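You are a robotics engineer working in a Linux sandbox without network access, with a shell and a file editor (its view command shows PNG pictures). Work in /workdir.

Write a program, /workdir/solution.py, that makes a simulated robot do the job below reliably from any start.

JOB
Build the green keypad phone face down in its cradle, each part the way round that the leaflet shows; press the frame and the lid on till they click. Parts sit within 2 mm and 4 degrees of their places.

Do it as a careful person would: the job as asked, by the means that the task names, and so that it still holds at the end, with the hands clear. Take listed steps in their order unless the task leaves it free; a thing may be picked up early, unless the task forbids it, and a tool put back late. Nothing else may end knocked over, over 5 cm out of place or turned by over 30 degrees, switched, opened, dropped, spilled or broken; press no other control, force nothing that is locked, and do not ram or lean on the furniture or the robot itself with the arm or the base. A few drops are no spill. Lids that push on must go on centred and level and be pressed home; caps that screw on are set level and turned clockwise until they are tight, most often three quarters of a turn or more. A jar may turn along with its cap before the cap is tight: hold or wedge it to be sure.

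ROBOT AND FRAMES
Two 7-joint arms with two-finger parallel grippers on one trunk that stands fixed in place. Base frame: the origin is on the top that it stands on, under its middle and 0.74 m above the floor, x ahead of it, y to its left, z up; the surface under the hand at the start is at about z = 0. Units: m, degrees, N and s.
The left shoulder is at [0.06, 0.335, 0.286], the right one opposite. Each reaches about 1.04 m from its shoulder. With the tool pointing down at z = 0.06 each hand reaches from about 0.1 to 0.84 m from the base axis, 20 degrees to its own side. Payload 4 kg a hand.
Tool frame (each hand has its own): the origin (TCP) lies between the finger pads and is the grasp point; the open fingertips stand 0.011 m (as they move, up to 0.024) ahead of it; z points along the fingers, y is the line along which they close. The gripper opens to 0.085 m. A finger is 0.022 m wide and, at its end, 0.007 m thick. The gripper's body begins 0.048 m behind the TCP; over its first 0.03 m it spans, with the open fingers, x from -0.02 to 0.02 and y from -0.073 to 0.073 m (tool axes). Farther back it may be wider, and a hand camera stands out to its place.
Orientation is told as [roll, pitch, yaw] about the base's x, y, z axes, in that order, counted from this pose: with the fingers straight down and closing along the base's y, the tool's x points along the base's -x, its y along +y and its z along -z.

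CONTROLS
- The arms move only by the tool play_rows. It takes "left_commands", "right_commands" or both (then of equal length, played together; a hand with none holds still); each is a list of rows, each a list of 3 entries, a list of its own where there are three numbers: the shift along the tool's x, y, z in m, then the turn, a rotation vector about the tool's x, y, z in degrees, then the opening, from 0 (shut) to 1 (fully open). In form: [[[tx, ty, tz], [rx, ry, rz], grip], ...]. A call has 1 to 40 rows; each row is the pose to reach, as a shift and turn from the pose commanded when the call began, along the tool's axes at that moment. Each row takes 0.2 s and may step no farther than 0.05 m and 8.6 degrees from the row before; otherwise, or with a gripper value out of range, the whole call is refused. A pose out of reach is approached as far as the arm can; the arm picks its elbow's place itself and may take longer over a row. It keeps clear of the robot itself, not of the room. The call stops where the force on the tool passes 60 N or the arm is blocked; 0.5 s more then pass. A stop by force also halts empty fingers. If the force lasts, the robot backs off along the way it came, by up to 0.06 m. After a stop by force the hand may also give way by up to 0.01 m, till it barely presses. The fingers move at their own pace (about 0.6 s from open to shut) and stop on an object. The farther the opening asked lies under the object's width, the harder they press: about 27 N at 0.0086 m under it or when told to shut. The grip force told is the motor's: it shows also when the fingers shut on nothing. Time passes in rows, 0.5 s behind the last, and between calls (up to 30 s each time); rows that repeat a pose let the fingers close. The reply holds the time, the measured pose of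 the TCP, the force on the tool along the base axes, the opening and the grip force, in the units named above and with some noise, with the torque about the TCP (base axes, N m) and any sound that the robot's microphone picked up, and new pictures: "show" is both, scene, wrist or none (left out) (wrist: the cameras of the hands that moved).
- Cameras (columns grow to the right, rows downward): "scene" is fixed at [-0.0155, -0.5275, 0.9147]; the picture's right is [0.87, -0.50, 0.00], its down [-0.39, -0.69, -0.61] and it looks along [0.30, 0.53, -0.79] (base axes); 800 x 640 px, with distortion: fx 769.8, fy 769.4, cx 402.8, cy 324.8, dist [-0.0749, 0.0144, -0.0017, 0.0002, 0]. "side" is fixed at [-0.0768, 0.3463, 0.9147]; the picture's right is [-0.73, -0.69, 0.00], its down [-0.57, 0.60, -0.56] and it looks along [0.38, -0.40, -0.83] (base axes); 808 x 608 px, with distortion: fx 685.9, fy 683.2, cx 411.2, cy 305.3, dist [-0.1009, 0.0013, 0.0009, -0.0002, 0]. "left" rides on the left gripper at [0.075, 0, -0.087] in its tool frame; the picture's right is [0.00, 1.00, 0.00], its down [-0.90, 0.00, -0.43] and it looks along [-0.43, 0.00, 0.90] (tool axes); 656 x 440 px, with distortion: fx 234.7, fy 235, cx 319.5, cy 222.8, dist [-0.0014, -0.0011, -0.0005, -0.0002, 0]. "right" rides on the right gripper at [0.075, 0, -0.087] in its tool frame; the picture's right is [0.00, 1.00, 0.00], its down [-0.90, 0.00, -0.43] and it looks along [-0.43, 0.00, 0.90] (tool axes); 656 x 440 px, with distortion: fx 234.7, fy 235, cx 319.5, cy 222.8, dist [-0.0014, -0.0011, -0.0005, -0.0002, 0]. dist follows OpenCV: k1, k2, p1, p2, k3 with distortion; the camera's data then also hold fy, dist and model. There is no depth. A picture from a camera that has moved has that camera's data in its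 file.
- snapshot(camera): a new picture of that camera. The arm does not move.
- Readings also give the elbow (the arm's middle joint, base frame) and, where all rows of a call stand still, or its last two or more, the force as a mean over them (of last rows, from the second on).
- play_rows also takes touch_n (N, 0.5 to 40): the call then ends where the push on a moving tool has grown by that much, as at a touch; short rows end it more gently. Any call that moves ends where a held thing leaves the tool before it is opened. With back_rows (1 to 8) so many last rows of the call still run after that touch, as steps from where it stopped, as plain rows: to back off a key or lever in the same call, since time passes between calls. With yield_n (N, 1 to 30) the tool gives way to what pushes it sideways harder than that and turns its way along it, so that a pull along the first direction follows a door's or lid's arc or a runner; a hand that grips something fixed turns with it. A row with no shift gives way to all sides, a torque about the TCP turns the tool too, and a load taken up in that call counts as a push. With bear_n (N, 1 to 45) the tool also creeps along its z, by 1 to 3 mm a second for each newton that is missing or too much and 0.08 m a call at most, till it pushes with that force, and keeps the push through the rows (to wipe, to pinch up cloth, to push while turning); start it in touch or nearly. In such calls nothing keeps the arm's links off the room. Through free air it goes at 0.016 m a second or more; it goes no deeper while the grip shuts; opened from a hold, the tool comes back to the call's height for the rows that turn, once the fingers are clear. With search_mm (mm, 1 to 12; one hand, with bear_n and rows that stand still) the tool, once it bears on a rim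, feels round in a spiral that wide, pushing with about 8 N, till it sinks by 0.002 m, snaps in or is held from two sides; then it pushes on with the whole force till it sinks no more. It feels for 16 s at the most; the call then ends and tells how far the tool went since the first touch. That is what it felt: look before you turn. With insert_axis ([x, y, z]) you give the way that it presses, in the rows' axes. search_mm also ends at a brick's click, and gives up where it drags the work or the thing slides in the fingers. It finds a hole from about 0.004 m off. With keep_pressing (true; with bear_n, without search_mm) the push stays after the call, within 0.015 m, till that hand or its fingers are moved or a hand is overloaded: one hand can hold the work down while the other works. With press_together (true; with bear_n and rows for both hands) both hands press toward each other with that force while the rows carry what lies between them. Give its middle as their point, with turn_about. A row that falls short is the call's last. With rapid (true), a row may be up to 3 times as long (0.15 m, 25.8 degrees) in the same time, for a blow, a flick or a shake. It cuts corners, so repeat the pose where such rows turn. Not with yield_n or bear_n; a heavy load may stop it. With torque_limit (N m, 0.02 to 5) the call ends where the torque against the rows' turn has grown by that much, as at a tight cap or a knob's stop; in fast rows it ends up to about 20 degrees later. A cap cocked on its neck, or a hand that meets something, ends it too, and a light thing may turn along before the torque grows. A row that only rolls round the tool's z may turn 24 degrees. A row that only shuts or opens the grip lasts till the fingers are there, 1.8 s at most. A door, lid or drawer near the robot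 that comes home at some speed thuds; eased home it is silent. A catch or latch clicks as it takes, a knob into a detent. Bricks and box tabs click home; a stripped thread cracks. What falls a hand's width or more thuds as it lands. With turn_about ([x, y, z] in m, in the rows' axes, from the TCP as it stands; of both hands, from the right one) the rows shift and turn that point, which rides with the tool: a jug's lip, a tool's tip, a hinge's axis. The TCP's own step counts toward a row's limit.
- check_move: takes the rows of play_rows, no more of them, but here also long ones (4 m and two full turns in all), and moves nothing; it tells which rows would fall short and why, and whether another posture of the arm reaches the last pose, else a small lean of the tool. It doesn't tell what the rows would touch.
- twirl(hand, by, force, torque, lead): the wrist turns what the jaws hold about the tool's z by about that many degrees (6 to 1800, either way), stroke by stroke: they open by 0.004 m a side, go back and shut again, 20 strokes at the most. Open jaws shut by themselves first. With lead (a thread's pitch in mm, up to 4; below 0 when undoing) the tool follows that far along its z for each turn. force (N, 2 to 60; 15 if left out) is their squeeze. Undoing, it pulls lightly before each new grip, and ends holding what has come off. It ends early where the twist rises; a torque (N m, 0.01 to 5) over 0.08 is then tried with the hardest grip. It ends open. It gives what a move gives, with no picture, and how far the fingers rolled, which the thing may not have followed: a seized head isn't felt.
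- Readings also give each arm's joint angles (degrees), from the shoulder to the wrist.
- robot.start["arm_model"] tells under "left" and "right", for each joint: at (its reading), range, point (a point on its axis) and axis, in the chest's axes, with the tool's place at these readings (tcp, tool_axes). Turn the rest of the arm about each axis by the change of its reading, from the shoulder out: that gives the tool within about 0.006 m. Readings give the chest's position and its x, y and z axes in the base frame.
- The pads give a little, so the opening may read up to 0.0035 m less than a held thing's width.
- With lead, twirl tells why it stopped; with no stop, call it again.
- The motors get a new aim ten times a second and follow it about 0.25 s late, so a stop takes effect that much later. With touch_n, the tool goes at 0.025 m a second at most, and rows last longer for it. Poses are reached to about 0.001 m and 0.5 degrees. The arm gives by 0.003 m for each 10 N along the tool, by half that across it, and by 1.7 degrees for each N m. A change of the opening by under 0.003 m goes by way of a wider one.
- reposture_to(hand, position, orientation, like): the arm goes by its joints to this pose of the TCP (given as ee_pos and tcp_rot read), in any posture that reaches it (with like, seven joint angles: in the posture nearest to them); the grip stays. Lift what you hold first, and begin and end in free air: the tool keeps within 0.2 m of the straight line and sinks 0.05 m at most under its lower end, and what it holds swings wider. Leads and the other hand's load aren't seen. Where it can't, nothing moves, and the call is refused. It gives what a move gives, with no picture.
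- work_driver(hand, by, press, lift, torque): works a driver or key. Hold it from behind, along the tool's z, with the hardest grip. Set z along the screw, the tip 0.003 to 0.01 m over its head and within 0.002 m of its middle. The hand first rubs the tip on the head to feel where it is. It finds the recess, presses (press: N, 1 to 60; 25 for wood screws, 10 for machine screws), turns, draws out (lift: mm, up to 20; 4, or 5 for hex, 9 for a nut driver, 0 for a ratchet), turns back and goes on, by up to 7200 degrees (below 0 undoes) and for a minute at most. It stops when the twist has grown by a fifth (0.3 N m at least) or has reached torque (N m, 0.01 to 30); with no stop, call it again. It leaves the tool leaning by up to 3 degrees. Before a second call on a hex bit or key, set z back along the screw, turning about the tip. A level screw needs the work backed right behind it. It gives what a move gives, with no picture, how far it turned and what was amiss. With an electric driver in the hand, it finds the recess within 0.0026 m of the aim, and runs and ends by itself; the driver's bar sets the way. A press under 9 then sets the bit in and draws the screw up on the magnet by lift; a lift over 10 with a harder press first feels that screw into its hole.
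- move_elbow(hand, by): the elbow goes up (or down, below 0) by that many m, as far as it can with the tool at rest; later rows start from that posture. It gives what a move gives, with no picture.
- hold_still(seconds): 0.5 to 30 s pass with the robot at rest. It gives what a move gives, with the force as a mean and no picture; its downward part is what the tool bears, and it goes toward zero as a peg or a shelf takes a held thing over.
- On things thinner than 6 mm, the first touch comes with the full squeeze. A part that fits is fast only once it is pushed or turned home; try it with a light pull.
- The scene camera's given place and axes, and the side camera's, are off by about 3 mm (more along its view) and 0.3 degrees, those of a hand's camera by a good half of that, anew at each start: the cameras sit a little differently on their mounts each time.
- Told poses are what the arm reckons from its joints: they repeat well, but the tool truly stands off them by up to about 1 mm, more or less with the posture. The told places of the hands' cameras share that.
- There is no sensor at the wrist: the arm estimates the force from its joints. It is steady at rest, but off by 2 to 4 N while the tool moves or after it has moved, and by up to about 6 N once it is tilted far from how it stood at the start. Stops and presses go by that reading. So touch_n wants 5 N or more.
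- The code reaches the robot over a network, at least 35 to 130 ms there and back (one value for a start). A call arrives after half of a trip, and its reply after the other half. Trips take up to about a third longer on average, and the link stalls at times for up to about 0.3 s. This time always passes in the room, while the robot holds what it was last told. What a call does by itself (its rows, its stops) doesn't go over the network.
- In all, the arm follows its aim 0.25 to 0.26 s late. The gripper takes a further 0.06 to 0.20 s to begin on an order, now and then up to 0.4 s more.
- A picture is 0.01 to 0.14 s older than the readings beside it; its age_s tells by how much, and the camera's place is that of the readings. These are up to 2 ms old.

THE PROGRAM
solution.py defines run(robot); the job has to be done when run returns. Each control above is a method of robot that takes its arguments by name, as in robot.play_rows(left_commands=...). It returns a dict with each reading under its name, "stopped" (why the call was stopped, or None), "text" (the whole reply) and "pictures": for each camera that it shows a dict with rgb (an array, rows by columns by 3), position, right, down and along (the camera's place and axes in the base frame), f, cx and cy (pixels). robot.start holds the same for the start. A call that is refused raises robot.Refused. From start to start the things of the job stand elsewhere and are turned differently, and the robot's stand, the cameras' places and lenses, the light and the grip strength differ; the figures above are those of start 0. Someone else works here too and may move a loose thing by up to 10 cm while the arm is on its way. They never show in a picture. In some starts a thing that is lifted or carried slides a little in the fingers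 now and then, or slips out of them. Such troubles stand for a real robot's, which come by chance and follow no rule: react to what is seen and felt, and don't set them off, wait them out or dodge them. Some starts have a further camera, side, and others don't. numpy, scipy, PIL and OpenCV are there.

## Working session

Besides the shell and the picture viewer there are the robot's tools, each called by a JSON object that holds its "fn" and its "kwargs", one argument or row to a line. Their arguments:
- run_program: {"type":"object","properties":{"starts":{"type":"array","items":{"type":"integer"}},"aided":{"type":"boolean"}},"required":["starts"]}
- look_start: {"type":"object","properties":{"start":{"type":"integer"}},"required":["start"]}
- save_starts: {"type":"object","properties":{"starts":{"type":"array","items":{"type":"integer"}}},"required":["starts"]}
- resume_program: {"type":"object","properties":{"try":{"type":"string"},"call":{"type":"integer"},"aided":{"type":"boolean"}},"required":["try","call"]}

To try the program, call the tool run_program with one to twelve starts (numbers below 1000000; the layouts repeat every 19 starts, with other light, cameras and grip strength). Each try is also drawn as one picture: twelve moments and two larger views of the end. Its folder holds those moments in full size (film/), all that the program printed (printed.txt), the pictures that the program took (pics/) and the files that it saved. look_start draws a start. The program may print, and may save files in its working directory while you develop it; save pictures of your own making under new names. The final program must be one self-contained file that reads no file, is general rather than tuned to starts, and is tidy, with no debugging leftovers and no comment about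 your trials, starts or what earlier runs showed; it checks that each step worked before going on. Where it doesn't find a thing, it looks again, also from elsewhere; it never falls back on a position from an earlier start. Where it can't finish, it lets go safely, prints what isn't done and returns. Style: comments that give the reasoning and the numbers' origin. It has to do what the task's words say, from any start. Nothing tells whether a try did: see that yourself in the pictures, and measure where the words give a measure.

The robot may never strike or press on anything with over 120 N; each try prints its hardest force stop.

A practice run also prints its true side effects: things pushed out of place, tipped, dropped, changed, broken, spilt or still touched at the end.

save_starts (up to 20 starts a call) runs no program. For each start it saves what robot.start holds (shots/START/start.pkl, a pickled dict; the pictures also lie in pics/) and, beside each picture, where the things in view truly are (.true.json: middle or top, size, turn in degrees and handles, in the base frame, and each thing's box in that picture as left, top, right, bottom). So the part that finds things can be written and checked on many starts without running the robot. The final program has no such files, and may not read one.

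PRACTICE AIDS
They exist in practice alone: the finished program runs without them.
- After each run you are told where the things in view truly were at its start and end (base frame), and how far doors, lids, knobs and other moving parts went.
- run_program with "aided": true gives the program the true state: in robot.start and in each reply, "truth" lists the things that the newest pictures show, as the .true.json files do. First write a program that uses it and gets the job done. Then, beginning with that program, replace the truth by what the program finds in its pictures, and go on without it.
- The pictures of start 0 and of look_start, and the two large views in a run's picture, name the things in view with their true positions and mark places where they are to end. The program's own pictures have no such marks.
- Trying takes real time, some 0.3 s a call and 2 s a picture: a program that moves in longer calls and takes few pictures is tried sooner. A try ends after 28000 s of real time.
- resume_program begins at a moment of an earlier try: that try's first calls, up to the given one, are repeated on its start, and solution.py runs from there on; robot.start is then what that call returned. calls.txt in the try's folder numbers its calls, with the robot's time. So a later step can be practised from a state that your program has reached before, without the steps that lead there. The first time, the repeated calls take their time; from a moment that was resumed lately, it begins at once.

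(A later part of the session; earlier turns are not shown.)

```bash
cd /workdir && cat src/30_vision.py
```

```text
# ------------------------------------------------------------------ finding things in the hand cameras

FULL_OPENING = 85.0
# A hand camera's told place in the tool frame; its axes are the picture's right, its down and the line of sight.
TOLD_MOUNT = shift(75, 0, -87.5) @ turn(y=-25.5) @ turn(z=90)
MAT_COLOUR = np.array([92.0, 120.0, 112.0])   # the mat in neutral light; each camera is balanced to it


def tip_reach(opening):
    """How far the fingertips stand ahead of the TCP: they swing on 57 mm links (fitted to touches on a plate)."""
    return 24.4 - 57.15 + np.sqrt(57.15 ** 2 - (opening / 2 - 5.5) ** 2)


def colour_gain(pictures):
    """What to multiply a camera's colours by. The mat is the commonest greenish surface above the fingers."""
    pixels = np.vstack([picture["rgb"][:250].reshape(-1, 3) for picture in pictures]) + 4.0
    red, blue = np.log(pixels[:, 0] / pixels[:, 1]), np.log(pixels[:, 2] / pixels[:, 1])
    on_mat = (-0.5 < red) & (red < -0.12) & (-0.25 < blue) & (blue < 0.12) & (pixels[:, 1] > 45)
    return MAT_COLOUR / (np.median(pixels[on_mat], axis=0) - 4) if on_mat.any() else np.ones(3)


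def corners(xs, ys, zs):
    return np.array(list(itertools.product(xs, ys, zs)), float)


def sample(image, pixels):
    pixels = pixels.astype(np.float32)
    return cv2.remap(image, pixels[..., 0], pixels[..., 1], cv2.INTER_LINEAR, borderMode=cv2.BORDER_REPLICATE)


class View:
    """One picture of a hand camera with the pose of its hand."""

    def __init__(self, picture, tool, opening, mount, gain):
        self.picture, self.tool = picture, tool
        self.camera = tool @ mount
        self.image = cv2.GaussianBlur((picture["rgb"] * gain).astype(np.float32), (0, 0), 0.6)
        # In logarithms shade changes only the lightness; the 20 keeps the grain of dark pixels down.
        red, green, blue = np.moveaxis(np.log(self.image + 20), 2, 0)
        self.colour = (red + green + blue) / 3, red - green, blue - (red + green) / 2
        self.maps = {}
        self.hidden = np.zeros(red.shape, np.uint8)
        self.hide_hand(opening)

    def project(self, points):
        x, y, depth = np.moveaxis(apply(np.linalg.inv(self.camera), points), -1, 0)
        x, y = x / np.maximum(depth, 1), y / np.maximum(depth, 1)
        k1, k2, p1, p2, k3 = self.picture.get("dist", np.zeros(5))
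        r2 = np.minimum(x * x + y * y, 4)
        stretch = 1 + r2 * (k1 + r2 * (k2 + r2 * k3))
        column = (x * stretch + 2 * p1 * x * y + p2 * (r2 + 2 * x * x)) * self.picture["f"]
        row = (y * stretch + 2 * p2 * x * y + p1 * (r2 + 2 * y * y)) * self.picture.get("fy", self.picture["f"])
        return np.stack([column + self.picture["cx"], row + self.picture["cy"]], axis=-1)

    def frame_edge(self, pose, points, tangents, normals):
        """Where edge samples lie in the picture, and the directions along and outward there."""
        pixels, ahead, outside = (self.project(apply(pose, points + 0.1 * step)) for step in (0, tangents, normals))
        lengthwise = (ahead - pixels) / (np.linalg.norm(ahead - pixels, axis=1, keepdims=True) + 1e-9)
        across = lengthwise[:, ::-1] * (-1, 1)
        return pixels, lengthwise, across * np.sign(((outside - pixels) * across).sum(axis=1, keepdims=True))

    def hull(self, pose, points):
        """A mask of what a convex solid covers in the picture."""
        mask = np.zeros_like(self.hidden)
        pixels = np.clip(self.project(apply(pose, points)), -5000, 5000)
        return cv2.fillConvexPoly(mask, cv2.convexHull(np.round(pixels).astype(np.int32)), 1)

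    def hide_hand(self, opening):
        half, tip = opening / 2, tip_reach(opening)
        solids = [corners((-20, 20), (-34, 34), (-70, -48))]
        for sign in (1, -1):
            pad = corners((-11.5, 11.5), (sign * half, sign * (half + 8)), (tip - 38, tip))
            knuckle = corners((-15, 15), (sign * (half + 4), sign * (half + 24)), (tip - 52, tip - 30))
            root = corners((-20, 20), (sign * 24, sign * 66), (-62, -56))
            solids += [pad, np.vstack([knuckle, corners((-9, 9), (sign * (half + 10),), (tip - 8,))]),
                       np.vstack([knuckle, root])]
        for solid in solids:
            self.hidden |= self.hull(self.tool, solid)

    def without(self, *things):
        """The same view with these things (model, pose) counted as being in the way."""
        view = copy.copy(self)
        for model, pose in things:
            solid = [(*point, z) for point in model.body.outline for z in (0, model.height)]
            view.hidden = view.hidden | self.hull(pose, solid)
        return view

    def sees(self, pixels, margin=1):
        hidden = cv2.dilate(self.hidden, np.ones((2 * margin + 1,) * 2, np.uint8))
        hidden = cv2.copyMakeBorder(hidden[4:-4, 4:-4], 4, 4, 4, 4, cv2.BORDER_CONSTANT, value=1)
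        return sample(hidden, pixels[None] if pixels.ndim == 2 else pixels).reshape(pixels.shape[:-1]) == 0

    def unlike(self, paint):
        """Per pixel: 0 where the colour is this paint's, rising to 1 where it is clearly another."""
        if paint not in self.maps:
            distance = sum(((channel - np.clip(channel, *limits)) / slack) ** 2
                           for channel, limits, slack in zip(self.colour, PAINTS[paint], (0.2, 0.06, 0.06)))
            self.maps[paint] = (distance / (1 + distance)).astype(np.float32)
        return self.maps[paint]


def search(model, views, guess, reach, angles, step, allowed=None):
    """Slide and turn the model's probes in the plane of the guess; the best misfit (0 to 1) and its pose."""
    pad = int((np.hypot(model.length, model.width) / 2 + 4) / step) + 1
    count = int(reach / step)
    ticks = np.arange(-count - pad, count + pad + 1) * step
    us, vs = np.meshgrid(ticks, ticks, indexing="ij")
    points = apply(guess, np.stack([us, vs, np.full_like(us, model.body.top)], axis=-1))
    pixels = [view.project(points) for view in views]
    # A spot that no view shows counts as undecided.
    shown = [view.sees(spots).astype(np.float32) for view, spots in zip(views, pixels)]
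    maps = {}
    for paint in {group[0] for group in model.probes}:
        unlike = sum(seen * sample(view.unlike(paint), spots) for view, spots, seen in zip(views, pixels, shown))
        maps[paint, True] = (unlike + 0.005) / (sum(shown) + 0.01)
        maps[paint, False] = 1 - maps[paint, True]
    size = 2 * count + 1
    barred = np.zeros((size, size), np.float32)
    if allowed:
        barred += ~allowed(points[pad:-pad, pad:-pad])
    best = np.inf, guess
    for angle in angles:
        rotation = turn(z=angle)
        total = barred.copy()
        for paint, wanted, spots in model.probes:
            cells = np.round(spots @ rotation[:2, :2].T / step).astype(int) + pad
            misfit = sum(maps[paint, wanted][i:i + size, j:j + size] for i, j in cells) / len(cells)
            total += misfit ** 2 / len(model.probes)   # squared, so that no group can be made up for by the others
        i, j = np.unravel_index(total.argmin(), total.shape)
        if total[i, j] < best[0] ** 2:
            best = float(total[i, j]) ** 0.5, guess @ shift((i - count) * step, (j - count) * step) @ rotation
    return best


def match_edges(edges, pose, view, reach):
    """Look across each visible edge sample for the picture's edge, up to reach pixels off.

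    Returns the samples (model frame), their normals in the picture, the pixels found and a weight (0: none)."""
    pixels, tangent, normal = view.frame_edge(pose, edges.top, edges.tangent, edges.normal)
    # Where a wall shows, its top, its foot and its shadow lie side by side and cannot be told apart.
    wall = ((view.project(apply(pose, edges.low)) - pixels) * normal).sum(axis=1)
    offsets = np.arange(-reach - 2, reach + 2.01, 0.5)
    line = pixels[:, None] + offsets[:, None] * normal[:, None]
    profile = sum(sample(view.image, line + side * tangent[:, None]) for side in (-0.8, 0, 0.8)) / 3
    slope = np.linalg.norm(profile[:, 2:] - profile[:, :-2], axis=2)[:, 2:-2]   # at offsets[3:-3]
    # Crossing outward, the inside paint has to end or the outside paint has to begin.
    change = np.zeros_like(slope)
    for paints, sign in ((edges.inside, 1), (edges.outside, -1)):
        for paint in set(paints) - {""}:
            unlike = sample(view.unlike(paint), line[paints == paint])
            change[paints == paint] += sign * (unlike[:, 6:] - unlike[:, :-6])
    peaks = (slope[:, 1:-1] >= slope[:, :-2]) & (slope[:, 1:-1] > slope[:, 2:])
    merit = peaks * np.sqrt(slope[:, 1:-1]) * np.clip(change[:, 1:-1] + 0.15, 0, 0.8)
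    merit *= np.exp(-0.5 * (offsets[4:-4] / reach) ** 2)
    at, rows = merit.argmax(axis=1), np.arange(len(pixels))
    before, peak, after = (slope[rows, at + k] for k in range(3))
    offset = offsets[4 + at] + 0.25 * (before - after) / np.minimum(before - 2 * peak + after, -1e-6)
    weight = np.clip((peak - 3) / 12, 0, 1) * np.clip(change[rows, at + 1] * 2 + 0.3, 0, 1) * peaks[rows, at]
    used = view.sees(pixels, 3) & (wall < 0.5) & ~(edges.narrow & (reach > 2))
    extra = dict(face=edges.face[used], index=rows[used])
    return edges.top[used], normal[used], (pixels + offset[:, None] * normal)[used], weight[used], extra


def nudged(pose, step):
    return pose @ shift(*step[:3]) @ turn(*step[3:])


def fit(edges, views, pose, spread, prior=None, rough=4):
    """Bring the edges onto the pictures' edges, from a pose that is up to rough pixels off. The pose is also drawn
    toward the prior one (else the first), with this spread along and about its own axes.

    Returns the pose and the share of the visible edge that was found there."""
    prior, spread = pose if prior is None else prior, np.array(spread, float)
    for reach in (rough, rough, 3, 2, 2):
        tolerance = reach if reach > 2 else 1.0
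        matches = [(view, *match_edges(edges, pose, view, reach)[:4]) for view in views]
        weight = np.concatenate([match[4] for match in matches])
        if weight.sum() < 8:
            return pose, 0.0

        def misses(pose):
            return np.concatenate([((view.project(apply(pose, points)) - found) * normal).sum(axis=1)
                                   for view, points, normal, found, _ in matches])

        for _ in range(3):
            miss = misses(pose)
            slopes = np.array([(misses(nudged(pose, step)) - miss) / 0.01 for step in np.eye(6) * 0.01]).T
            trust = weight * np.clip(1 - (miss / tolerance) ** 2, 0, 1) ** 2
            # Neighbouring samples err alike: a picture counts as 20 measurements, each good to 0.25 pixels.
            trust *= 20 * len(views) / len(miss) / 0.25 ** 2
            drift = between(prior, pose)
            drift = np.r_[drift[:3, 3], rotvec(drift)]
            system = slopes.T @ (slopes * trust[:, None]) + np.diag(spread ** -2)
            pose = nudged(pose, np.linalg.solve(system, -slopes.T @ (trust * miss) - drift / spread ** 2))
    return pose, float(np.mean((abs(misses(pose)) < 0.8) & (weight > 0.1)))


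def find_mount(views):
    """The camera's true place on its hand, from views with the fingers wide open.

    The hand stands still in its camera's pictures, so in their mean it is sharp against a blur. Five of its edges
    on each side (tool frame, dark on the inside) are slid until they lie on the strongest contrast."""
    tip, samples = tip_reach(FULL_OPENING), []
    for side in (1, -1):
        y = side * FULL_OPENING / 2
        for start, end, outward in (
                ((-10, y, tip - 26), (-10, y, tip - 5), (-1, 0, 0)),                            # pad's far edge
                ((-6, y, tip - 0.3), (6, y, tip - 0.3), (0, 0, 1)),                             # its tip
                ((11, y + 2 * side, tip - 34), (11, y + 2 * side, tip - 4), (0, side, 0)),      # rubber on metal
                ((11, y + 3 * side, tip - 36.8), (11, y + 6 * side, tip - 36.8), (0, 0, 1)),    # metal's rear end
                ((10.8, 9 * side, -48.8), (10.8, 14 * side, -48.8), (0, 0, 1))):                # the body's front
            samples += [(point, np.subtract(end, start) / 100, outward) for point in np.linspace(start, end, 10)]
    points, tangents, normals = map(np.array, zip(*samples))
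    view, grey = views[0], np.mean([view.image.mean(axis=2) for view in views], axis=0)
    across = view.frame_edge(view.tool, points, tangents, normals)[2]
    offset = np.zeros(3)
    for step in (0.55, 0.12, 0.03):   # the first grid spans 5.5 mm each way, over three times the usual error
        trials = offset + corners(*[np.arange(-10, 11) * step] * 3)
        pixels = view.project(apply(view.tool, points + trials[:, None]))
        contrast = sample(grey, pixels + 0.8 * across) - sample(grey, pixels - 0.8 * across)
        offset = trials[(np.sign(contrast) * np.sqrt(abs(contrast))).mean(axis=1).argmax()]
    return shift(*-offset) @ TOLD_MOUNT


def find_leaflet(views, cradle):
    """The leaflet's foot as the line x = a + b y: mat or a parts board lie before it and paper behind it."""
    ys = cradle[1, 3] + np.arange(-200, 201, 8)
    xs = cradle[0, 3] + np.arange(60, 300, 2)
    points = corners(xs, ys, [0]).reshape(len(xs), len(ys), 3)
    paper = []
    for view in views:
        pixels = view.project(points)
        paper.append(np.where(view.sees(pixels), 1 - sample(view.unlike("paper"), pixels), 0.0))
    paper = np.max(paper, axis=0).astype(np.float32)
    begins = np.zeros_like(paper)
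    begins[4:-4] = sum(paper[4 + k:len(xs) - 4 + k] - paper[4 - k:len(xs) - 4 - k] for k in (1, 2, 3, 4)) / 4
    columns = np.broadcast_to(np.arange(len(ys)), paper.shape)
    lines = []
    for slope in np.arange(-0.3, 0.301, 0.01):
        rows = np.arange(len(xs))[:, None] + slope * (ys - cradle[1, 3]) / 2
        score = sample(begins, np.stack([columns, rows], axis=-1)).mean(axis=1)
        lines.append((score.max(), xs[score.argmax()] - slope * cradle[1, 3], slope))
    return max(lines)
```

```bash
cd /workdir && cat src/40_arm.py
```

```text
# ------------------------------------------------------------------ the arms

DOWN = turn(y=180)               # the tool with its fingers straight down
PAD_HALF_WIDTH = 11.0
UPPER_ARM, FOREARM, WRIST_TO_TCP = 421.0, 314.0, 310.0   # distances between the joints of arm_model
SHOULDER = {"left": np.array([60.0, 335.0, 286.0]), "right": np.array([60.0, -335.0, 286.0])}
OUTWARD = {"left": 1.0, "right": -1.0}

# Balls (x, y, z, radius; tool frame) that cover fingers, knuckles, body, wrist and cameras.
HAND_BALLS = np.array([
    [0, 30, 5, 16], [0, -30, 5, 16], [0, 38, -22, 22], [0, -38, -22, 22], [0, 45, -60, 28], [0, -45, -60, 28],
    [0, 0, -95, 45], [0, 0, -145, 45], [0, 0, -200, 46], [0, 0, -255, 46], [0, 0, -310, 50],
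    [78, 0, -98, 30], [55, 25, -170, 30], [55, -25, -170, 30], [-50, 0, -120, 28]], float)
# Capsules (end, end, radius) round the two arm bases and the trunk's foot, plate and pole.
ROBOT_BODY = [((60, 332, 0), (60, 332, 290), 52), ((60, -332, 0), (60, -332, 290), 52), ((0, 0, 0), (0, 0, 20), 52),
              ((-90, 0, 95), (50, 0, 95), 35), ((0, 0, 100), (-170, 0, 900), 20)]


def posture(side, pose, swivel):
    """Span from shoulder to wrist, bend and twist of the wrist, and balls that cover hand and forearm.

    swivel is how far the elbow leans outward from its highest place."""
    wrist = apply(pose, [0, 0, -WRIST_TO_TCP])
    span = norm(wrist - SHOULDER[side])
    along = (wrist - SHOULDER[side]) / span
    foot = np.clip((UPPER_ARM ** 2 - FOREARM ** 2 + span ** 2) / (2 * span), 0, UPPER_ARM - 1)
    up = np.array([0, 0, 1.0]) - along * along[2]
    up /= norm(up)
    lean = np.radians(swivel)
    off_line = up * np.cos(lean) + np.cross(up, along) * OUTWARD[side] * np.sin(lean)
    elbow = SHOULDER[side] + foot * along + np.sqrt(UPPER_ARM ** 2 - foot ** 2) * off_line
    forearm = (wrist - elbow) / norm(wrist - elbow)
    tool_y, tool_z = pose[:3, 1], pose[:3, 2]
    hinge = np.cross(tool_z, forearm)
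    bend = np.degrees(np.arctan2(norm(hinge), forearm @ tool_z))
    twist = np.degrees(np.arctan2(np.cross(hinge, tool_y) @ tool_z, hinge @ tool_y))
    centres = np.vstack([apply(pose, HAND_BALLS[:, :3]), np.linspace(elbow, wrist, 5)])
    return span, bend, twist, centres, np.r_[HAND_BALLS[:, 3], [48.0] * 5]


class Room:
    """What the arms must keep off: the robot's own body and the leaflet."""

    def __init__(self):
        # The leaflet's foot is the line x = a + b y. Until it is seen it is taken to stand close.
        self.leaflet_foot = (450.0, 0.0)

    def clearance(self, centres, radii):
        gaps = []
        for start, end, radius in ROBOT_BODY:
            start, axis = np.array(start, float), np.subtract(end, start)
            share = np.clip((centres - start) @ axis / (axis @ axis), 0, 1)
            gaps.append(np.linalg.norm(centres - start - share[:, None] * axis, axis=1) - radius)
        # The leaflet's face leans back by 36 degrees.
        a, b = self.leaflet_foot
        gaps.append((a + b * centres[:, 1] - centres[:, 0]) * 0.81 + centres[:, 2] * 0.59)
        # Things on the table are up to 25 mm high; only the fingers (the first four balls) go down among them.
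        gaps.append(np.r_[[np.inf] * 4, centres[4:, 2] - 20])
        return float((np.array(gaps) - radii).min())

    def margin(self, side, pose, swivels=(10, 30)):
        """The least spare (mm or degrees) to any limit of the arm or to an obstacle; below 0 the pose is barred."""
        best = -np.inf
        for swivel in swivels:
            span, bend, twist, centres, radii = posture(side, pose, swivel)
            # The elbow's range of 2 to 145 degrees allows spans of 243 to 735 mm.
            best = max(best, min(span - 250, 724 - span, 2 * (110 - bend), 2 * (bend - 6), 2 * (165 - abs(twist)),
                                 self.clearance(centres, radii) - 5))
        return best


def straight(start, goal, step, turn_step=8.0, extra_turns=0):
    """Poses from start to goal: a straight line, the heading turning evenly (by extra full turns if asked)."""
    swing = wrap(heading(goal) - heading(start))
    rest = rotvec(between(turn(z=swing) @ start, goal))
    swing += 360 * extra_turns
    way = goal[:3, 3] - start[:3, 3]
    count = int(np.ceil(max(1, norm(way) / step, (abs(swing) + norm(rest)) / turn_step)))
    poses = []
    for share in np.arange(1, count + 1) / count:
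        pose = turn(z=swing * share) @ start @ turn(*(rest * share))
        pose[:3, 3] = start[:3, 3] + way * share
        poses.append(pose)
    return poses


def arc(side, start, goal, extra_turns=0):
    """Like straight, but the wrist swings round the shoulder, so that it never comes nearer than at the ends."""
    def wrist_spot(pose):
        x, y, _ = apply(pose, [0, 0, -WRIST_TO_TCP]) - SHOULDER[side]
        return complex(x, y)

    first, last = np.log(wrist_spot(start)), np.log(wrist_spot(goal))
    for step in (36.0, 28.0, 20.0, 12.0):
        poses = straight(start, goal, step, step * 2 / 9, extra_turns)
        for index, pose in enumerate(poses, 1):
            offset = np.exp(first + (last - first) * index / len(poses)) - wrist_spot(pose)
            pose[:2, 3] += offset.real, offset.imag
        if max(norm(b[:3, 3] - a[:3, 3]) for a, b in zip([start] + poses, poses)) < 45:   # a row may step 50 mm
            break
    return poses


def upright(pose):
    """The pose with the same wrist spot, heading and height whose fingers point straight down."""
    x, y, _ = apply(pose, [0, 0, -WRIST_TO_TCP])
    return shift(x, y, pose[2, 3]) @ turn(z=heading(pose)) @ DOWN


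class Arm:
    def __init__(self, robot, side, room):
        self.robot, self.side, self.room = robot, side, room
        self.mount, self.gain = TOLD_MOUNT, None  # the camera's true place and its colour balance, once measured
        self.parked = False
        self.opening = FULL_OPENING               # as asked
        self.read(robot.start)
        self.aim = self.pose.copy()               # the commanded pose, from which rows count

    def read(self, reply):
        roll, pitch, yaw = reply[self.side + "_tcp_rot"]
        place = shift(*np.multiply(reply[self.side + "_ee_pos"], 1000))
        self.pose = place @ turn(z=yaw) @ turn(y=pitch) @ turn(x=roll) @ DOWN
        self.width = reply[self.side + "_gripper_width"] * 1000
        self.squeeze = reply[self.side + "_finger_force"]
        self.force = np.array(reply[self.side + "_force"])
        self.joints = reply[self.side + "_joint angles"]
        self.reply = reply

    def send(self, poses, **options):
        grip = float(np.clip(self.opening / FULL_OPENING, 0, 1))
        steps = [between(self.aim, pose) for pose in poses]
        rows = [[(step[:3, 3] / 1000).tolist(), rotvec(step).tolist(), grip] for step in steps]
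        self.read(self.robot.play_rows(**{self.side + "_commands": rows}, show="none", **options))
        self.aim = self.pose.copy() if self.reply["stopped"] or "bear_n" in options else poses[-1]
        return self.reply["stopped"]

    def misses(self, distance, angle):
        miss = between(self.aim, self.pose)
        return norm(miss[:3, 3]) > distance or norm(rotvec(miss)) > angle

    def play(self, poses):
        """Go through the poses in free air."""
        self.parked = False
        # 18 rows keep a call's turn under 180 degrees, where a rotation vector would flip.
        for first in range(0, len(poses), 18):
            stopped = self.send(poses[first:first + 18])
            if stopped or self.misses(20, 6):
                break
        if not stopped and self.misses(1.3, 0.8):   # after a fast swing the arm may still be catching up
            stopped = self.send([self.aim] * 2)
        if not stopped and self.misses(1.3, 0.8) and not self.misses(20, 6):
            # Rows are relative, so an aim that was taken from a reading drifts off on a long way.
            self.aim = self.pose.copy()
            stopped = self.send(straight(self.aim, poses[-1], 10) + poses[-1:])
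        if stopped or self.misses(4, 2.5):
            self.aim = self.pose.copy()
            raise Trouble(f"the {self.side} hand did not get to its pose ({stopped or 'the arm fell short'})")

    def feel(self, goal, step=1.0, force=6.0):
        """Go toward the goal until something is touched; tells whether it was. The force reading wanders by 4 N."""
        self.parked = False
        return bool(self.send(straight(self.aim, goal, step)[-40:], touch_n=force))

    def move(self, goal, step=30.0):
        self.play(straight(self.aim, goal, step))

    def rise(self, height, step=10.0):
        self.move(shift(z=height) @ self.aim, step)

    def settle(self, goal, tolerance=0.35):
        """Come down onto a pose until it is met closely. The joints stick, so the hand lands some 0.3 mm off and
        ignores small corrections: it has to lift and land anew."""
        for _ in range(5):
            over = shift(z=3) @ goal
            self.play(straight(self.aim, over, 10) + [over, goal, goal])
            miss = self.pose[:3, 3] - goal[:3, 3]
            if norm(miss * (1, 1, 0.7)) < tolerance:
                return
            self.aim = shift(*miss / 2) @ self.aim   # part of a miss comes back each time

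    def set_opening(self, opening):
        self.opening = opening
        self.send([self.aim] * 2)

    def route(self, goal, height):
        """The clearest of a few ways to the goal that cross at this height (of the TCP) or above it."""
        def raised(pose, z):
            return shift(z=max(0.0, z - pose[2, 3])) @ pose

        def at_hub(pose):   # open space in front of the trunk, where the hand can turn
            return shift(320.0, 30.0 * OUTWARD[self.side], pose[2, 3]) @ turn(z=heading(pose)) @ DOWN

        best, best_margin = None, -np.inf
        twist = self.joints[6] * OUTWARD[self.side]
        enough = min(self.room.margin(self.side, self.aim) - 3, self.room.margin(self.side, goal) - 3, 10)
        for level, detour in itertools.product((height, max(height, 170.0)), range(3)):
            outward, homeward = [self.aim, raised(self.aim, level)], [raised(goal, level), goal]
            if detour >= 1:
                outward, homeward = outward + [upright(outward[-1])], [upright(homeward[0])] + homeward
            if detour == 2:
                outward, homeward = outward + [at_hub(outward[-1])], [at_hub(homeward[0])] + homeward
            stops = outward + homeward
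            ways = []
            for extra in (0, 1, -1):
                poses = [pose for index, (a, b) in enumerate(zip(stops, stops[1:])) if not np.allclose(a, b)
                         for pose in arc(self.side, a, b, extra * (index == len(outward) - 1))] or [goal]
                twists = np.unwrap([twist] + [posture(self.side, pose, 20)[2] for pose in poses], period=360)
                ways.append((abs(twists[-1]), poses))
            # The last joint cannot pass +-175 degrees, so only one sense of turning ends inside its range.
            poses = min(ways, key=lambda way: way[0])[1]
            margin = min(self.room.margin(self.side, pose) for pose in poses)
            if margin > best_margin:
                best, best_margin = poses, margin
            if margin >= enough:
                break
        return best

    def travel(self, goal, height):
        self.play(self.route(goal, height))

    def park(self):
        """Swing out to the side with the elbow up, which leaves the whole table to the other arm."""
        if self.parked:
            return
        outward = OUTWARD[self.side]
        self.travel(shift(150, 720 * outward, 200) @ turn(z=180 + 77 * outward) @ DOWN, 150)
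        if self.joints[1] < 0:   # with the shoulder bent over backward its first joint would soon meet its end
            self.aim = self.pose.copy()
            self.read(self.robot.reposture_to(hand=self.side, position=self.reply[self.side + "_ee_pos"],
                                              orientation=self.reply[self.side + "_tcp_rot"],
                                              like=[-77, 20, 0, 104, 0, 57, 0]))
        self.read(self.robot.move_elbow(hand=self.side, by=0.3))
        self.parked = True

    def snapshot(self):
        """A picture with the pose and the opening that it was taken at."""
        return self.robot.snapshot(camera=self.side)["pictures"][self.side], self.pose, self.width

    def look(self):
        return View(*self.snapshot(), self.mount, self.gain)

    def calibrate(self, snapshots):
        """Colour balance and mount of the camera, from pictures of the mat with the fingers wide open."""
        self.gain = colour_gain([picture for picture, _, _ in snapshots])
        self.mount = find_mount([View(*snapshot, TOLD_MOUNT, self.gain) for snapshot in snapshots])
```

```bash
cd /workdir && cat src/50_task.py; cat dev/hook.py dev/rep.py dev/lib.py mk.sh
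```

```text
# ------------------------------------------------------------------ the leaflet's steps

# base: what the part sits in; seat: where, in the base's frame; rim: how far the guides round the seat stand over it;
# tips: the height of the fingertips over the part's underside; spots: where along u it may be gripped, best first;
# symmetry: the turn after which it looks and fits the same.
Step = collections.namedtuple("Step", "part base seat rim tips spots symmetry")
STEPS = [
    Step(SHELL, CRADLE, (0, 0, 0), 4.0, 1.0, (0, 15, -15), 360),
    Step(EARPIECE, SHELL, (55, 0, 1.5), 3.0, 0.8, (-5,), 180),
    Step(DISPLAY, SHELL, (21.7, 0, 1.5), 3.0, 0.8, (0,), 360),
    Step(KEYPAD, SHELL, (-29.3, 0, 1.5), 3.0, 0.8, (0,), 360),
    Step(LOGIC_BOARD, SHELL, (0, 0, 4.6), 4.0, -1.2, (0, 15, -15), 360),
    Step(FRAME, SHELL, (0, 0, 3.4), 5.0, 2.0, (0, 18, -18), 360),
    Step(MOTOR, FRAME, (26, -15, 7), 2.0, 2.6, (0,), 180),
    Step(CAMERA, FRAME, (50, 0, 7), 2.0, 2.6, (0,), 90),
    Step(LOUDSPEAKER, FRAME, (26, 8, 7), 2.0, 2.6, (0,), 0),
    Step(BATTERY, FRAME, (-22.3, 0, 7), 3.0, 2.0, (0,), 360),
    Step(LID, FRAME, (0, 0, 7), 7.0, 3.0, (0, 18, -18), 360)]

MAT_LEVEL, BOARD_LEVEL, STAND_LEVEL, CRADLE_LEVEL = 0.0, 8.0, 15.0, 12.0
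LOOK_HEIGHT = 35.0    # over a grip, for the close pictures
CARRY_HEIGHT = 48.0   # of fingertips and load: the finished phone, the tallest thing on the way, is 33 mm high
FAIR_MISFIT = 0.4

# turned: by how much the part's frame is turned within its symmetry; hold: the tool in that frame.
Grip = collections.namedtuple("Grip", "arm turned hold")


def level(pose, z=None):
    """The pose laid flat, at its own height or another."""
    return shift(pose[0, 3], pose[1, 3], pose[2, 3] if z is None else z) @ turn(z=heading(pose))


def holding(step, spot, lean, flip):
    """The tool in a part's frame: closing across v, leaning about that line, its camera toward +u or -u."""
    tool = turn(y=lean) @ turn(z=flip) @ DOWN
    # A leaning pad touches the part in a triangle at its lower corner; the triangle's middle goes to the spot.
    lower, reach = -np.sign(round(tool[2, 0], 6)), tip_reach(step.part.width)
    inset = (step.part.body.top - step.tips) / (3 * abs(np.tan(np.radians(lean))) + 1e-6)
    contact, corner = apply(tool, [(lower * max(PAD_HALF_WIDTH - inset, 0), 0, reach),
                                   (lower * PAD_HALF_WIDTH, 0, reach)])
    return shift(spot - contact[0], 0, step.tips - corner[2]) @ tool


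def angles_for(step, span=360):
    span = min(span, step.symmetry)
    return np.arange(-span / 2, span / 2 + 0.1, 7.5 if step.part.small else 4)


def covers(model, pose, points, margin):
    local = apply(np.linalg.inv(pose), points)
    return (abs(local[..., 0]) < model.length / 2 + margin) & (abs(local[..., 1]) < model.width / 2 + margin)


class Job:
    def __init__(self, robot):
        self.room = Room()
        self.arms = {side: Arm(robot, side, self.room) for side in OUTWARD}
        self.working = None
        self.cradle = None                       # as last seen
        self.built = {CRADLE: np.eye(4)}         # what is in place, in the cradle's frame
        self.lying = {}                          # the loose parts, as last seen
        self.mistaken = collections.defaultdict(list)   # spots where a close look showed something else

    def use(self, arm):
        for other in self.arms.values():
            if other is not arm:
                other.park()
        self.working = arm

    # ---- finding

    def sweep(self, arm, offset):
        """Pictures of this arm's half of the table, 130 mm apart so that each spot is clear of the fingers in one.
        The hand is rolled toward the trunk to take in the space beside it."""
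        self.use(arm)
        outward, snapshots = OUTWARD[arm.side], []
        arm.opening = FULL_OPENING
        for y in {"left": (360, 230, 100), "right": (-480, -350, -220, -90)}[arm.side]:
            arm.travel(shift(340, y - offset * outward, 125) @ turn(y=10) @ turn(z=90 * outward) @ DOWN, 125)
            snapshots.append(arm.snapshot())
        if arm.gain is None:
            arm.calibrate(snapshots)
        return [View(*snapshot, arm.mount, arm.gain) for snapshot in snapshots]

    def survey(self, offset=0.0, levels=None):
        """Look over the table and note where the cradle, the leaflet and the loose parts are."""
        arms = sorted(self.arms.values(), key=lambda arm: (arm is not self.working, arm.side == "left"))
        views = [view for arm in arms for view in self.sweep(arm, offset)]
        if self.cradle is None:
            misfit, cradle = search(CRADLE, views, shift(300, 0, CRADLE_LEVEL), 240, np.arange(-180, 180, 4), 3.0)
            if misfit > FAIR_MISFIT:
                raise Trouble("the cradle is not to be seen")
            self.cradle = cradle
            self.room.leaflet_foot = find_leaflet(views, cradle)[1:]
        self.lying = {}
        # Large parts first: they are the surer finds, and their details must not pass for small parts.
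        for step in sorted(STEPS, key=lambda step: (step.part is LID, -step.part.length)):
            part = step.part
            if part in self.built:
                continue
            heights = levels or [3.0 if part in (FRAME, LID) else STAND_LEVEL]
            misfit, pose = min((search(part, group, shift(270, y, z), reach, angles_for(step),
                                       1.25 if part.small else 2.5, self.free_for(part))
                                for group, y, reach in [([view], view.camera[1, 3], 260) for view in views]
                                + [(views, -60, 480)] * (not part.small) for z in heights), key=lambda find: find[0])
            if misfit < FAIR_MISFIT:
                self.lying[part] = pose

    def free_for(self, part):
        """Where this part can be: before the leaflet, short of the neighbouring workplaces, not within another part."""
        def allowed(points):
            x, y = points[..., 0], points[..., 1]
            a, b = self.room.leaflet_foot
            free = (0 < x) & (x < a + b * y) & (-570 < y) & (y < 450)
            for other, pose in self.lying.items():
                if other is not part:
                    free &= ~covers(other, pose, points, 0)
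            for pose in self.mistaken[part]:
                free &= ~covers(part, pose, points, 2)
            return free
        return allowed

    def measure(self, step, views, guess, reach, span):
        """The part's pose in close views, or None if it is not there."""
        part = step.part
        levels = sorted({round(guess[2, 3]), 0, 4, 8, 12, 15, 19})
        misfit, pose = min((search(part, views, level(guess, z), reach, angles_for(step, span),
                                   0.7 if part.small else 1.5, self.free_for(part)) for z in levels),
                           key=lambda find: find[0])
        tilt = 0.3 if part.small else 4.0
        pose, support = fit(part.edges, views, pose, (5, 5, 5, tilt, tilt, 5 if step.symmetry else 0.01),
                            rough=4 if part.small else 8)
        self.note("measure", part, views, pose, misfit, support)
        return pose if misfit < FAIR_MISFIT and support > 0.55 else None

    def sight_cradle(self, view, *in_the_way):
        """Renew the cradle's pose from this view. The arm's reckoning is off by a millimetre or two, differently in
        each posture; that drops out when the cradle and the part are taken from the same picture."""
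        clear = view.without(*in_the_way, *[(part, self.cradle @ pose) for part, pose in self.built.items()
                                            if part is not CRADLE])
        for start in (self.cradle, None):
            if start is None:
                start = search(CRADLE, [clear], level(self.cradle, CRADLE_LEVEL), 12, np.arange(-4, 5), 1.0)[1]
            pose, support = fit(CRADLE.edges, [clear], start, (4, 4, 2, 0.25, 0.25, 2),
                                level(self.cradle, CRADLE_LEVEL), rough=7)
            self.note("cradle", CRADLE, [clear], pose, 0, support)
            if support > 0.75:
                self.cradle = pose
                return
        raise Trouble("the cradle does not show clearly")

    def note(self, *args):
        pass

    def seat(self, step):
        return self.cradle @ self.built[step.base] @ shift(*step.seat)

    # ---- picking

    def plan(self, step, pose, goal):
        """The best grip that the arm can take at the part's pose and bring to the goal, or None."""
        plans = []
        turns = np.arange(0, 360, step.symmetry or 30)
        for turned in turns:
            start = pose @ turn(z=turned)
            for arm, spot, flip in itertools.product(self.arms.values(), step.spots, (180, 0)):
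                for lean in (0, 10, -10, 20, -20, 30, -30, 40, -40):
                    hold = holding(step, spot, lean, flip)
                    margin = min(self.room.margin(arm.side, shift(z=z) @ place @ hold)
                                 for place in (start, goal) for z in (0, LOOK_HEIGHT))
                    if margin > 0:
                        # Upright fingers hold best, and the camera sees best from the upper side of a lean.
                        cost = (abs(lean) * (2 if step.part.height < 6.5 else 1) + 15 * (hold[2, 0] < -0.1)
                                + abs(spot - step.spots[0]) / 2 + 3 * (flip == 0) + 3 * max(0, 12 - margin)
                                + 4 * (arm is not self.working) + abs(wrap(heading(start) - heading(goal))) / 10)
                        plans.append((cost, Grip(arm, turned, hold)))
                    if margin > 12 and lean == 0:
                        break
        return min(plans, key=lambda plan: plan[0])[1] if plans else None

    def approach(self, step):
        """Bring a hand over the part and measure it from two sides; returns the grip and the part's pose."""
        part = step.part
        for attempt in range(8):
            if part not in self.lying:
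                self.survey(65.0 * (attempt % 2), (MAT_LEVEL, BOARD_LEVEL, STAND_LEVEL, 21.0))
                if part not in self.lying:
                    continue
            grip = self.plan(step, self.lying[part], self.seat(step))
            if grip is None:
                raise Trouble(f"neither arm can take the {part.name} where it lies")
            arm, guess = grip.arm, self.lying[part] @ turn(z=grip.turned)
            self.use(arm)
            arm.opening = FULL_OPENING
            over = shift(z=LOOK_HEIGHT) @ guess @ grip.hold
            beside = max((over @ shift(y=y) for y in (50, -50)), key=lambda pose: self.room.margin(arm.side, pose))
            views = []
            for stop in (beside, over):
                arm.travel(stop, CARRY_HEIGHT + 25 if stop is beside else 0)
                views.append(arm.look())
            pose = self.measure(step, views, guess, 16, 45)
            if pose is None:   # someone may have moved it by up to 100 mm
                pose = self.measure(step, views[1:], guess, 110, 360)
                if pose is None:
                    self.mistaken[part].append(self.lying.pop(part))
                    continue
            elif norm(between(guess, pose)[:2, 3]) < 10 and abs(wrap(heading(pose) - heading(guess))) < 15:
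                self.lying[part] = pose
                return grip, pose
            self.lying[part] = pose
        raise Trouble(f"the {part.name} is not to be found")

    def see_held(self, step, view, held, rough=4):
        """The held part in the tool's frame and how well it shows there. The pads fix its v, roll and yaw."""
        part = step.part
        spread = (3, 0.4, 0.3, 0.3, 0.3 if part.small else 2.0, 1.0 if step.symmetry else 0.01)
        pose, support = fit(part.edges, [view], view.tool @ held, spread, rough=rough)
        self.note("held", part, [view], pose, 0, support)
        return between(view.tool, pose), support

    def pick(self, step):
        """Take the part up; returns the arm and the part's pose in its tool frame."""
        part = step.part
        grip, pose = self.approach(step)
        arm = grip.arm
        arm.opening = min(part.width + 12, FULL_OPENING)
        arm.move(shift(z=part.height + 4) @ pose @ grip.hold, 12)
        view = arm.look()
        pose, support = fit(part.edges, [view], pose, (2, 2, 0.3, 0.3, 0.3, 1 if step.symmetry else 0.01), rough=3)
        self.note("last", part, [view], pose, 0, support)
        if support < 0.55:
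            raise Trouble(f"the {part.name} is no longer under the hand")
        goal = pose @ grip.hold
        if part not in (FRAME, LID):
            touched = arm.feel(shift(z=-14) @ goal, 1.5)
            tips = apply(arm.pose, corners((-11, 11), (0,), (tip_reach(arm.width),)))[:, 2].min()
            self.note("ground", part, [], pose, tips + 7 - pose[2, 3], touched)
        elif arm.feel(goal, 2.5, 7):
            raise Trouble(f"the fingers met something on the way down to the {part.name}")
        arm.settle(goal, 0.45)
        # 4 mm under the width squeezes with about 12 N: enough to square the part up, and gentle on thin ones.
        arm.set_opening(part.width - 4)
        self.note("closed", part, [], pose, arm.width, arm.squeeze)
        if abs(arm.width - part.width) > 2 or arm.squeeze < 3:
            raise Trouble(f"the fingers closed to {arm.width:.1f} mm on the {part.name}")
        # Closing centres the part and squares it to the pads; its height and its place along the pads stay.
        held = between(arm.pose, pose)
        held = shift(held[0, 3], 0, held[2, 3]) @ np.linalg.inv(grip.hold) @ shift(*grip.hold[:3, 3]) @ np.eye(4)
        del self.lying[part]
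        arm.rise(12, 4)
        held, support = self.see_held(step, arm.look(), held)
        if support < 0.5:
            raise Trouble(f"the {part.name} did not come up with the fingers")
        return arm, held

    # ---- placing

    def place(self, step, arm, held):
        part = step.part
        lowest = max(tip_reach(part.width), held[2, 3])
        arm.travel(shift(z=step.rim + 10) @ self.seat(step) @ np.linalg.inv(held), CARRY_HEIGHT + lowest)
        for height in (step.rim + 3, step.rim + 0.8):
            view = arm.look()
            held, support = self.see_held(step, view, held)
            if support < 0.5:
                raise Trouble(f"the {part.name} is no longer seen in the fingers")
            self.sight_cradle(view, (part, view.tool @ held))
            goal = self.seat(step) @ np.linalg.inv(held)
            if height < step.rim + 1:
                arm.settle(shift(z=height) @ goal)
            else:
                arm.move(shift(z=height) @ goal, 5)
        # The arm gives 0.3 mm a newton, so the aim has to go 2 mm past a contact for it to be felt.
        self.note("over", part, [], arm.pose @ held, 0, 0)
        touched = arm.feel(shift(z=-5) @ goal)
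        self.note("down", part, [], arm.pose @ held, arm.pose[2, 3] - goal[2, 3], bool(touched))
        arm.set_opening(part.width + 3)
        arm.rise(part.height + 5, 3)
        arm.opening = FULL_OPENING
        arm.rise(10)

    def inspect(self, step, arm):
        """How the part lies on its seat: its pose in the cradle's frame."""
        part, view = step.part, arm.look()
        self.sight_cradle(view, (part, self.seat(step)))
        tilt = 0.1 if part.small else 1.0
        pose, support = fit(part.edges, [view], self.seat(step),
                            (3, 3, 0.1 if part.small else 1.0, tilt, tilt, 5 if step.symmetry else 0.01))
        self.note("seated", part, [view], pose, 0, support)
        return between(self.cradle, pose)

    def press(self, step, arm):
        part = step.part
        arm.opening = 0.0
        top = self.seat(step) @ shift(-12 if part is FRAME else 0, 0, part.body.top)
        tool = top @ turn(z=heading(between(top, arm.pose))) @ DOWN @ shift(z=-tip_reach(0))
        arm.travel(shift(z=12) @ tool, 0)
        arm.feel(shift(z=-5) @ tool)
        self.note("touch", part, [], arm.pose, arm.pose[2, 3] - tool[2, 3], 0)
        for force in (15, 30, 44):
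            arm.send([arm.aim] * 8, bear_n=force)
            self.note("press", part, [], arm.pose, arm.pose[2, 3] - tool[2, 3], force)
            if "click" in arm.reply["text"]:
                break
        arm.rise(20)
        arm.opening = FULL_OPENING
        arm.rise(10)

    def assemble(self):
        self.survey()
        for step in STEPS:
            arm, held = self.pick(step)
            self.place(step, arm, held)
            pose = self.inspect(step, arm)
            if step.part in (FRAME, LID):
                self.press(step, arm)
                pose = self.inspect(step, arm)
            self.built[step.part] = level(pose, (self.built[step.base] @ shift(*step.seat))[2, 3])


def run(robot):
    job = Job(robot)
    try:
        job.assemble()
    except Trouble as trouble:
        print("Not done:", trouble)


# ---- development logging
import pickle, time, traceback
np.set_printoptions(precision=2, suppress=True, linewidth=200)
_N={'front shell':SHELL,'earpiece':EARPIECE,'small display':DISPLAY,'rubber keypad':KEYPAD,'logic board':LOGIC_BOARD,'middle frame':FRAME,'vibration motor':MOTOR,'square camera':CAMERA,'round loudspeaker':LOUDSPEAKER,'slim battery':BATTERY,'battery lid':LID}
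_L=[]; _T={}; _V=[]
class _R:
    def __init__(s,r): s._r=r; s.start=r.start; s.Refused=r.Refused; s.n=0; s.t=0
    def __getattr__(s,k):
        f=getattr(s._r,k)
        def g(**kw):
            r=f(**kw); s.n+=1
            for t in r.get('truth',[]) or []: _T[t['name']]=dict(t,call=s.n)
            s.t=r.get('t',s.t)
            if k!='snapshot': _L.append(dict(kind='call',n=s.n,f=k,kw=kw,reply={a:b for a,b in r.items() if a not in('pictures','truth')}))
            return r
        return g
_vi=View.__init__
def _init(self,*a):
    _vi(self,*a); self.id=len(_V); _V.append(a+(dict(_T),))
View.__init__=_init
def _note(job,tag,part,views,pose,a,b):
    arm=job.working
    _L.append(dict(kind='note',tag=tag,part=part.name,views=[v.id for v in views],pose=np.copy(pose),a=a,b=b,n=_rob.n,t=_rob.t,truth=dict(_T),side=arm.side,tool=arm.pose.copy(),aim=arm.aim.copy(),cradle=None if job.cradle is None else job.cradle.copy(),built={k.name:v.copy() for k,v in job.built.items()},lying={k.name:v.copy() for k,v in job.lying.items()},force=arm.force,width=arm.width))
Job.note=_note
_run=run
def run(robot):
    global _rob
    _rob=_R(robot)
    for t in robot.start.get('truth',[]) or []: _T[t['name']]=t
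    try: _run(_rob)
    except Exception: print(traceback.format_exc()[-900:])
    print('calls',_rob.n,'t',_rob.t)
    pickle.dump((_L,_V),open('log.pkl','wb'))
from lib import *
np.set_printoptions(formatter={'float':lambda x:'%.1f'%x})
BY={m.name:n for n,m in MODELS.items()}
def load(run):
    return pickle.load(open(glob.glob('/workdir/runs/%s*/log.pkl'%run)[0],'rb'))
def tp(t): return shift(*np.array(t['centre'][:2])*1000,t['foot_top_z'][0]*1000)@turn(z=t['yaw']+90)
def view(V,i): return View(*V[i][:5])
if __name__=='__main__':
  for run in sys.argv[1].split(','):
    L,V=load(run); print('==',run)
    for e in L:
        if e['kind']=='note' and (len(sys.argv)<3 or any(a in e['part'] or a==e['tag'] for a in sys.argv[2:])):
            n=BY.get(e['part']); t=e['truth'].get(n); s=''
            if t: T=tp(t); s='%s z %d-%d t%s'%(d6(T,e['pose']),round(t['foot_top_z'][0]*1000),round(t['foot_top_z'][1]*1000),t.get('tilt'))
            else: s=np.r_[e['pose'][:3,3],rotvec(e['pose'])]
            if e['tag']=='held': s+=' in tool %s'%between(e['tool'],e['pose'])[:3,3]
            if e['tag'] in('over','down','seated'):
                st=next(x for x in STEPS if x.part.name==e['part']); s+=' seat %s'%d6(e['cradle']@e['built'][st.base.name]@shift(*st.seat),e['pose'])
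            print(e['n'],e['side'][0],'%-7s'%e['tag'],e['part'][-8:],'%.2f %.2f'%(e['a'],e['b']),s)
        elif e['kind']=='call' and len(sys.argv)<3 and (e['reply']['stopped'] and 'touch_n' not in e['kw'] or 'sound' in e['reply']['text'] or 'click' in e['reply']['text']): print(e['n'],'   stop:',str(e['reply']['stopped'])[:80],[l for l in e['reply']['text'].split('\n') if 'sound' in l or 'click' in l])
import sys,glob,pickle,time
sys.path.insert(0,'/workdir/dev')
src=''.join(open(f).read() for f in sorted(glob.glob('/workdir/src/*.py')))
open('/tmp/sol_all.py','w').write(src)
exec(compile(src,'/tmp/sol_all.py','exec'))
from data import logs
np.set_printoptions(precision=2,suppress=True,linewidth=200)
MODELS={'front shell':SHELL,'earpiece':EARPIECE,'small display':DISPLAY,'rubber keypad':KEYPAD,'logic board':LOGIC_BOARD,'middle frame':FRAME,'vibration motor':MOTOR,'square camera':CAMERA,'round loudspeaker':LOUDSPEAKER,'slim battery':BATTERY,'battery lid':LID}
def tpose(t): return shift(*(np.array(t['centre'])*1000-[0,0,t['size'][2]*500]))@turn(z=t['yaw']+90) if t['foot_top_z'][0]!=0.015 else shift(*np.array(t['centre'][:2])*1000,15)@turn(z=t['yaw']+90)
def d6(a,b): d=between(a,b); return np.r_[d[:3,3],rotvec(d)]
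def mkviews(log,mounts=True):
    g={s:colour_gain([l['pic'] for l in log if l['side']==s and l['tag'].startswith('survey')]) for s in ('left','right')}
    M={s:find_mount([View(l['pic'],l['pose'],l['w'],TOLD_MOUNT,g[s]) for l in log if l['side']==s and l['tag'].startswith('survey')]) if mounts else TOLD_MOUNT for s in g}
    for l in log: l['view']=View(l['pic'],l['pose'],l['w'],M[l['side']],g[l['side']]); l['mount']=M[l['side']]
    return log
def save(fn,im): cv2.imwrite(fn,np.ascontiguousarray(im[:,:,::-1]))
def sheet(ims,fn,c=4):
    H=max(i.shape[0] for i in ims); W=max(i.shape[1] for i in ims)
    ims=[np.pad(i,((0,H-i.shape[0]),(0,W-i.shape[1]),(0,0))) for i in ims]
    while len(ims)%c: ims.append(np.zeros_like(ims[0]))
    save(fn,np.vstack([np.hstack(ims[i:i+c]) for i in range(0,len(ims),c)]))
def draw(view,things,size=400,label='',centre=None,half=None):
    m,p=things[0]; px=view.project(apply(p,np.vstack([m.edges.top,m.edges.low])))
    px=np.clip(px,0,[656,440])
    c=(px.min(0)+px.max(0))/2 if centre is None else np.array(centre); h=half or np.ptp(px,axis=0).max()/2+10; k=size/(2*h)
    M=np.array([[k,0,size/2-k*c[0]],[0,k,size/2-k*c[1]]])
    im=np.clip(255*(np.clip(view.image,0,255)/255)**0.75,0,255).astype(np.uint8)
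    im=cv2.warpAffine(im,M,(size,size),flags=cv2.INTER_CUBIC)
    hid=cv2.warpAffine(view.hidden,M,(size,size),flags=cv2.INTER_NEAREST); im[cv2.morphologyEx(hid,cv2.MORPH_GRADIENT,np.ones((2,2),np.uint8))>0]=(255,0,255)
    for m,p in things:
        P,N,F,W,_=match_edges(m.edges,p,view,2); q=view.project(apply(p,P))
        for a,f,w,n in zip(q,F,W,N):
            ok=w>0.1 and abs((a-f)@n)<0.8
            cv2.circle(im,tuple(np.round((M[:,:2]@a+M[:,2])*16).astype(int)),14,(0,255,0) if ok else (255,0,0),-1,cv2.LINE_AA,4)
    cv2.putText(im,label,(3,14),0,0.45,(255,255,0),1,cv2.LINE_AA)
    return im
#!/bin/sh
cd /workdir; if [ "$1" = final ]; then cat src/*.py > solution.py; else cat src/*.py dev/hook.py > solution.py; fi; python -c "import ast;ast.parse(open('solution.py').read())"; wc -l solution.py
```

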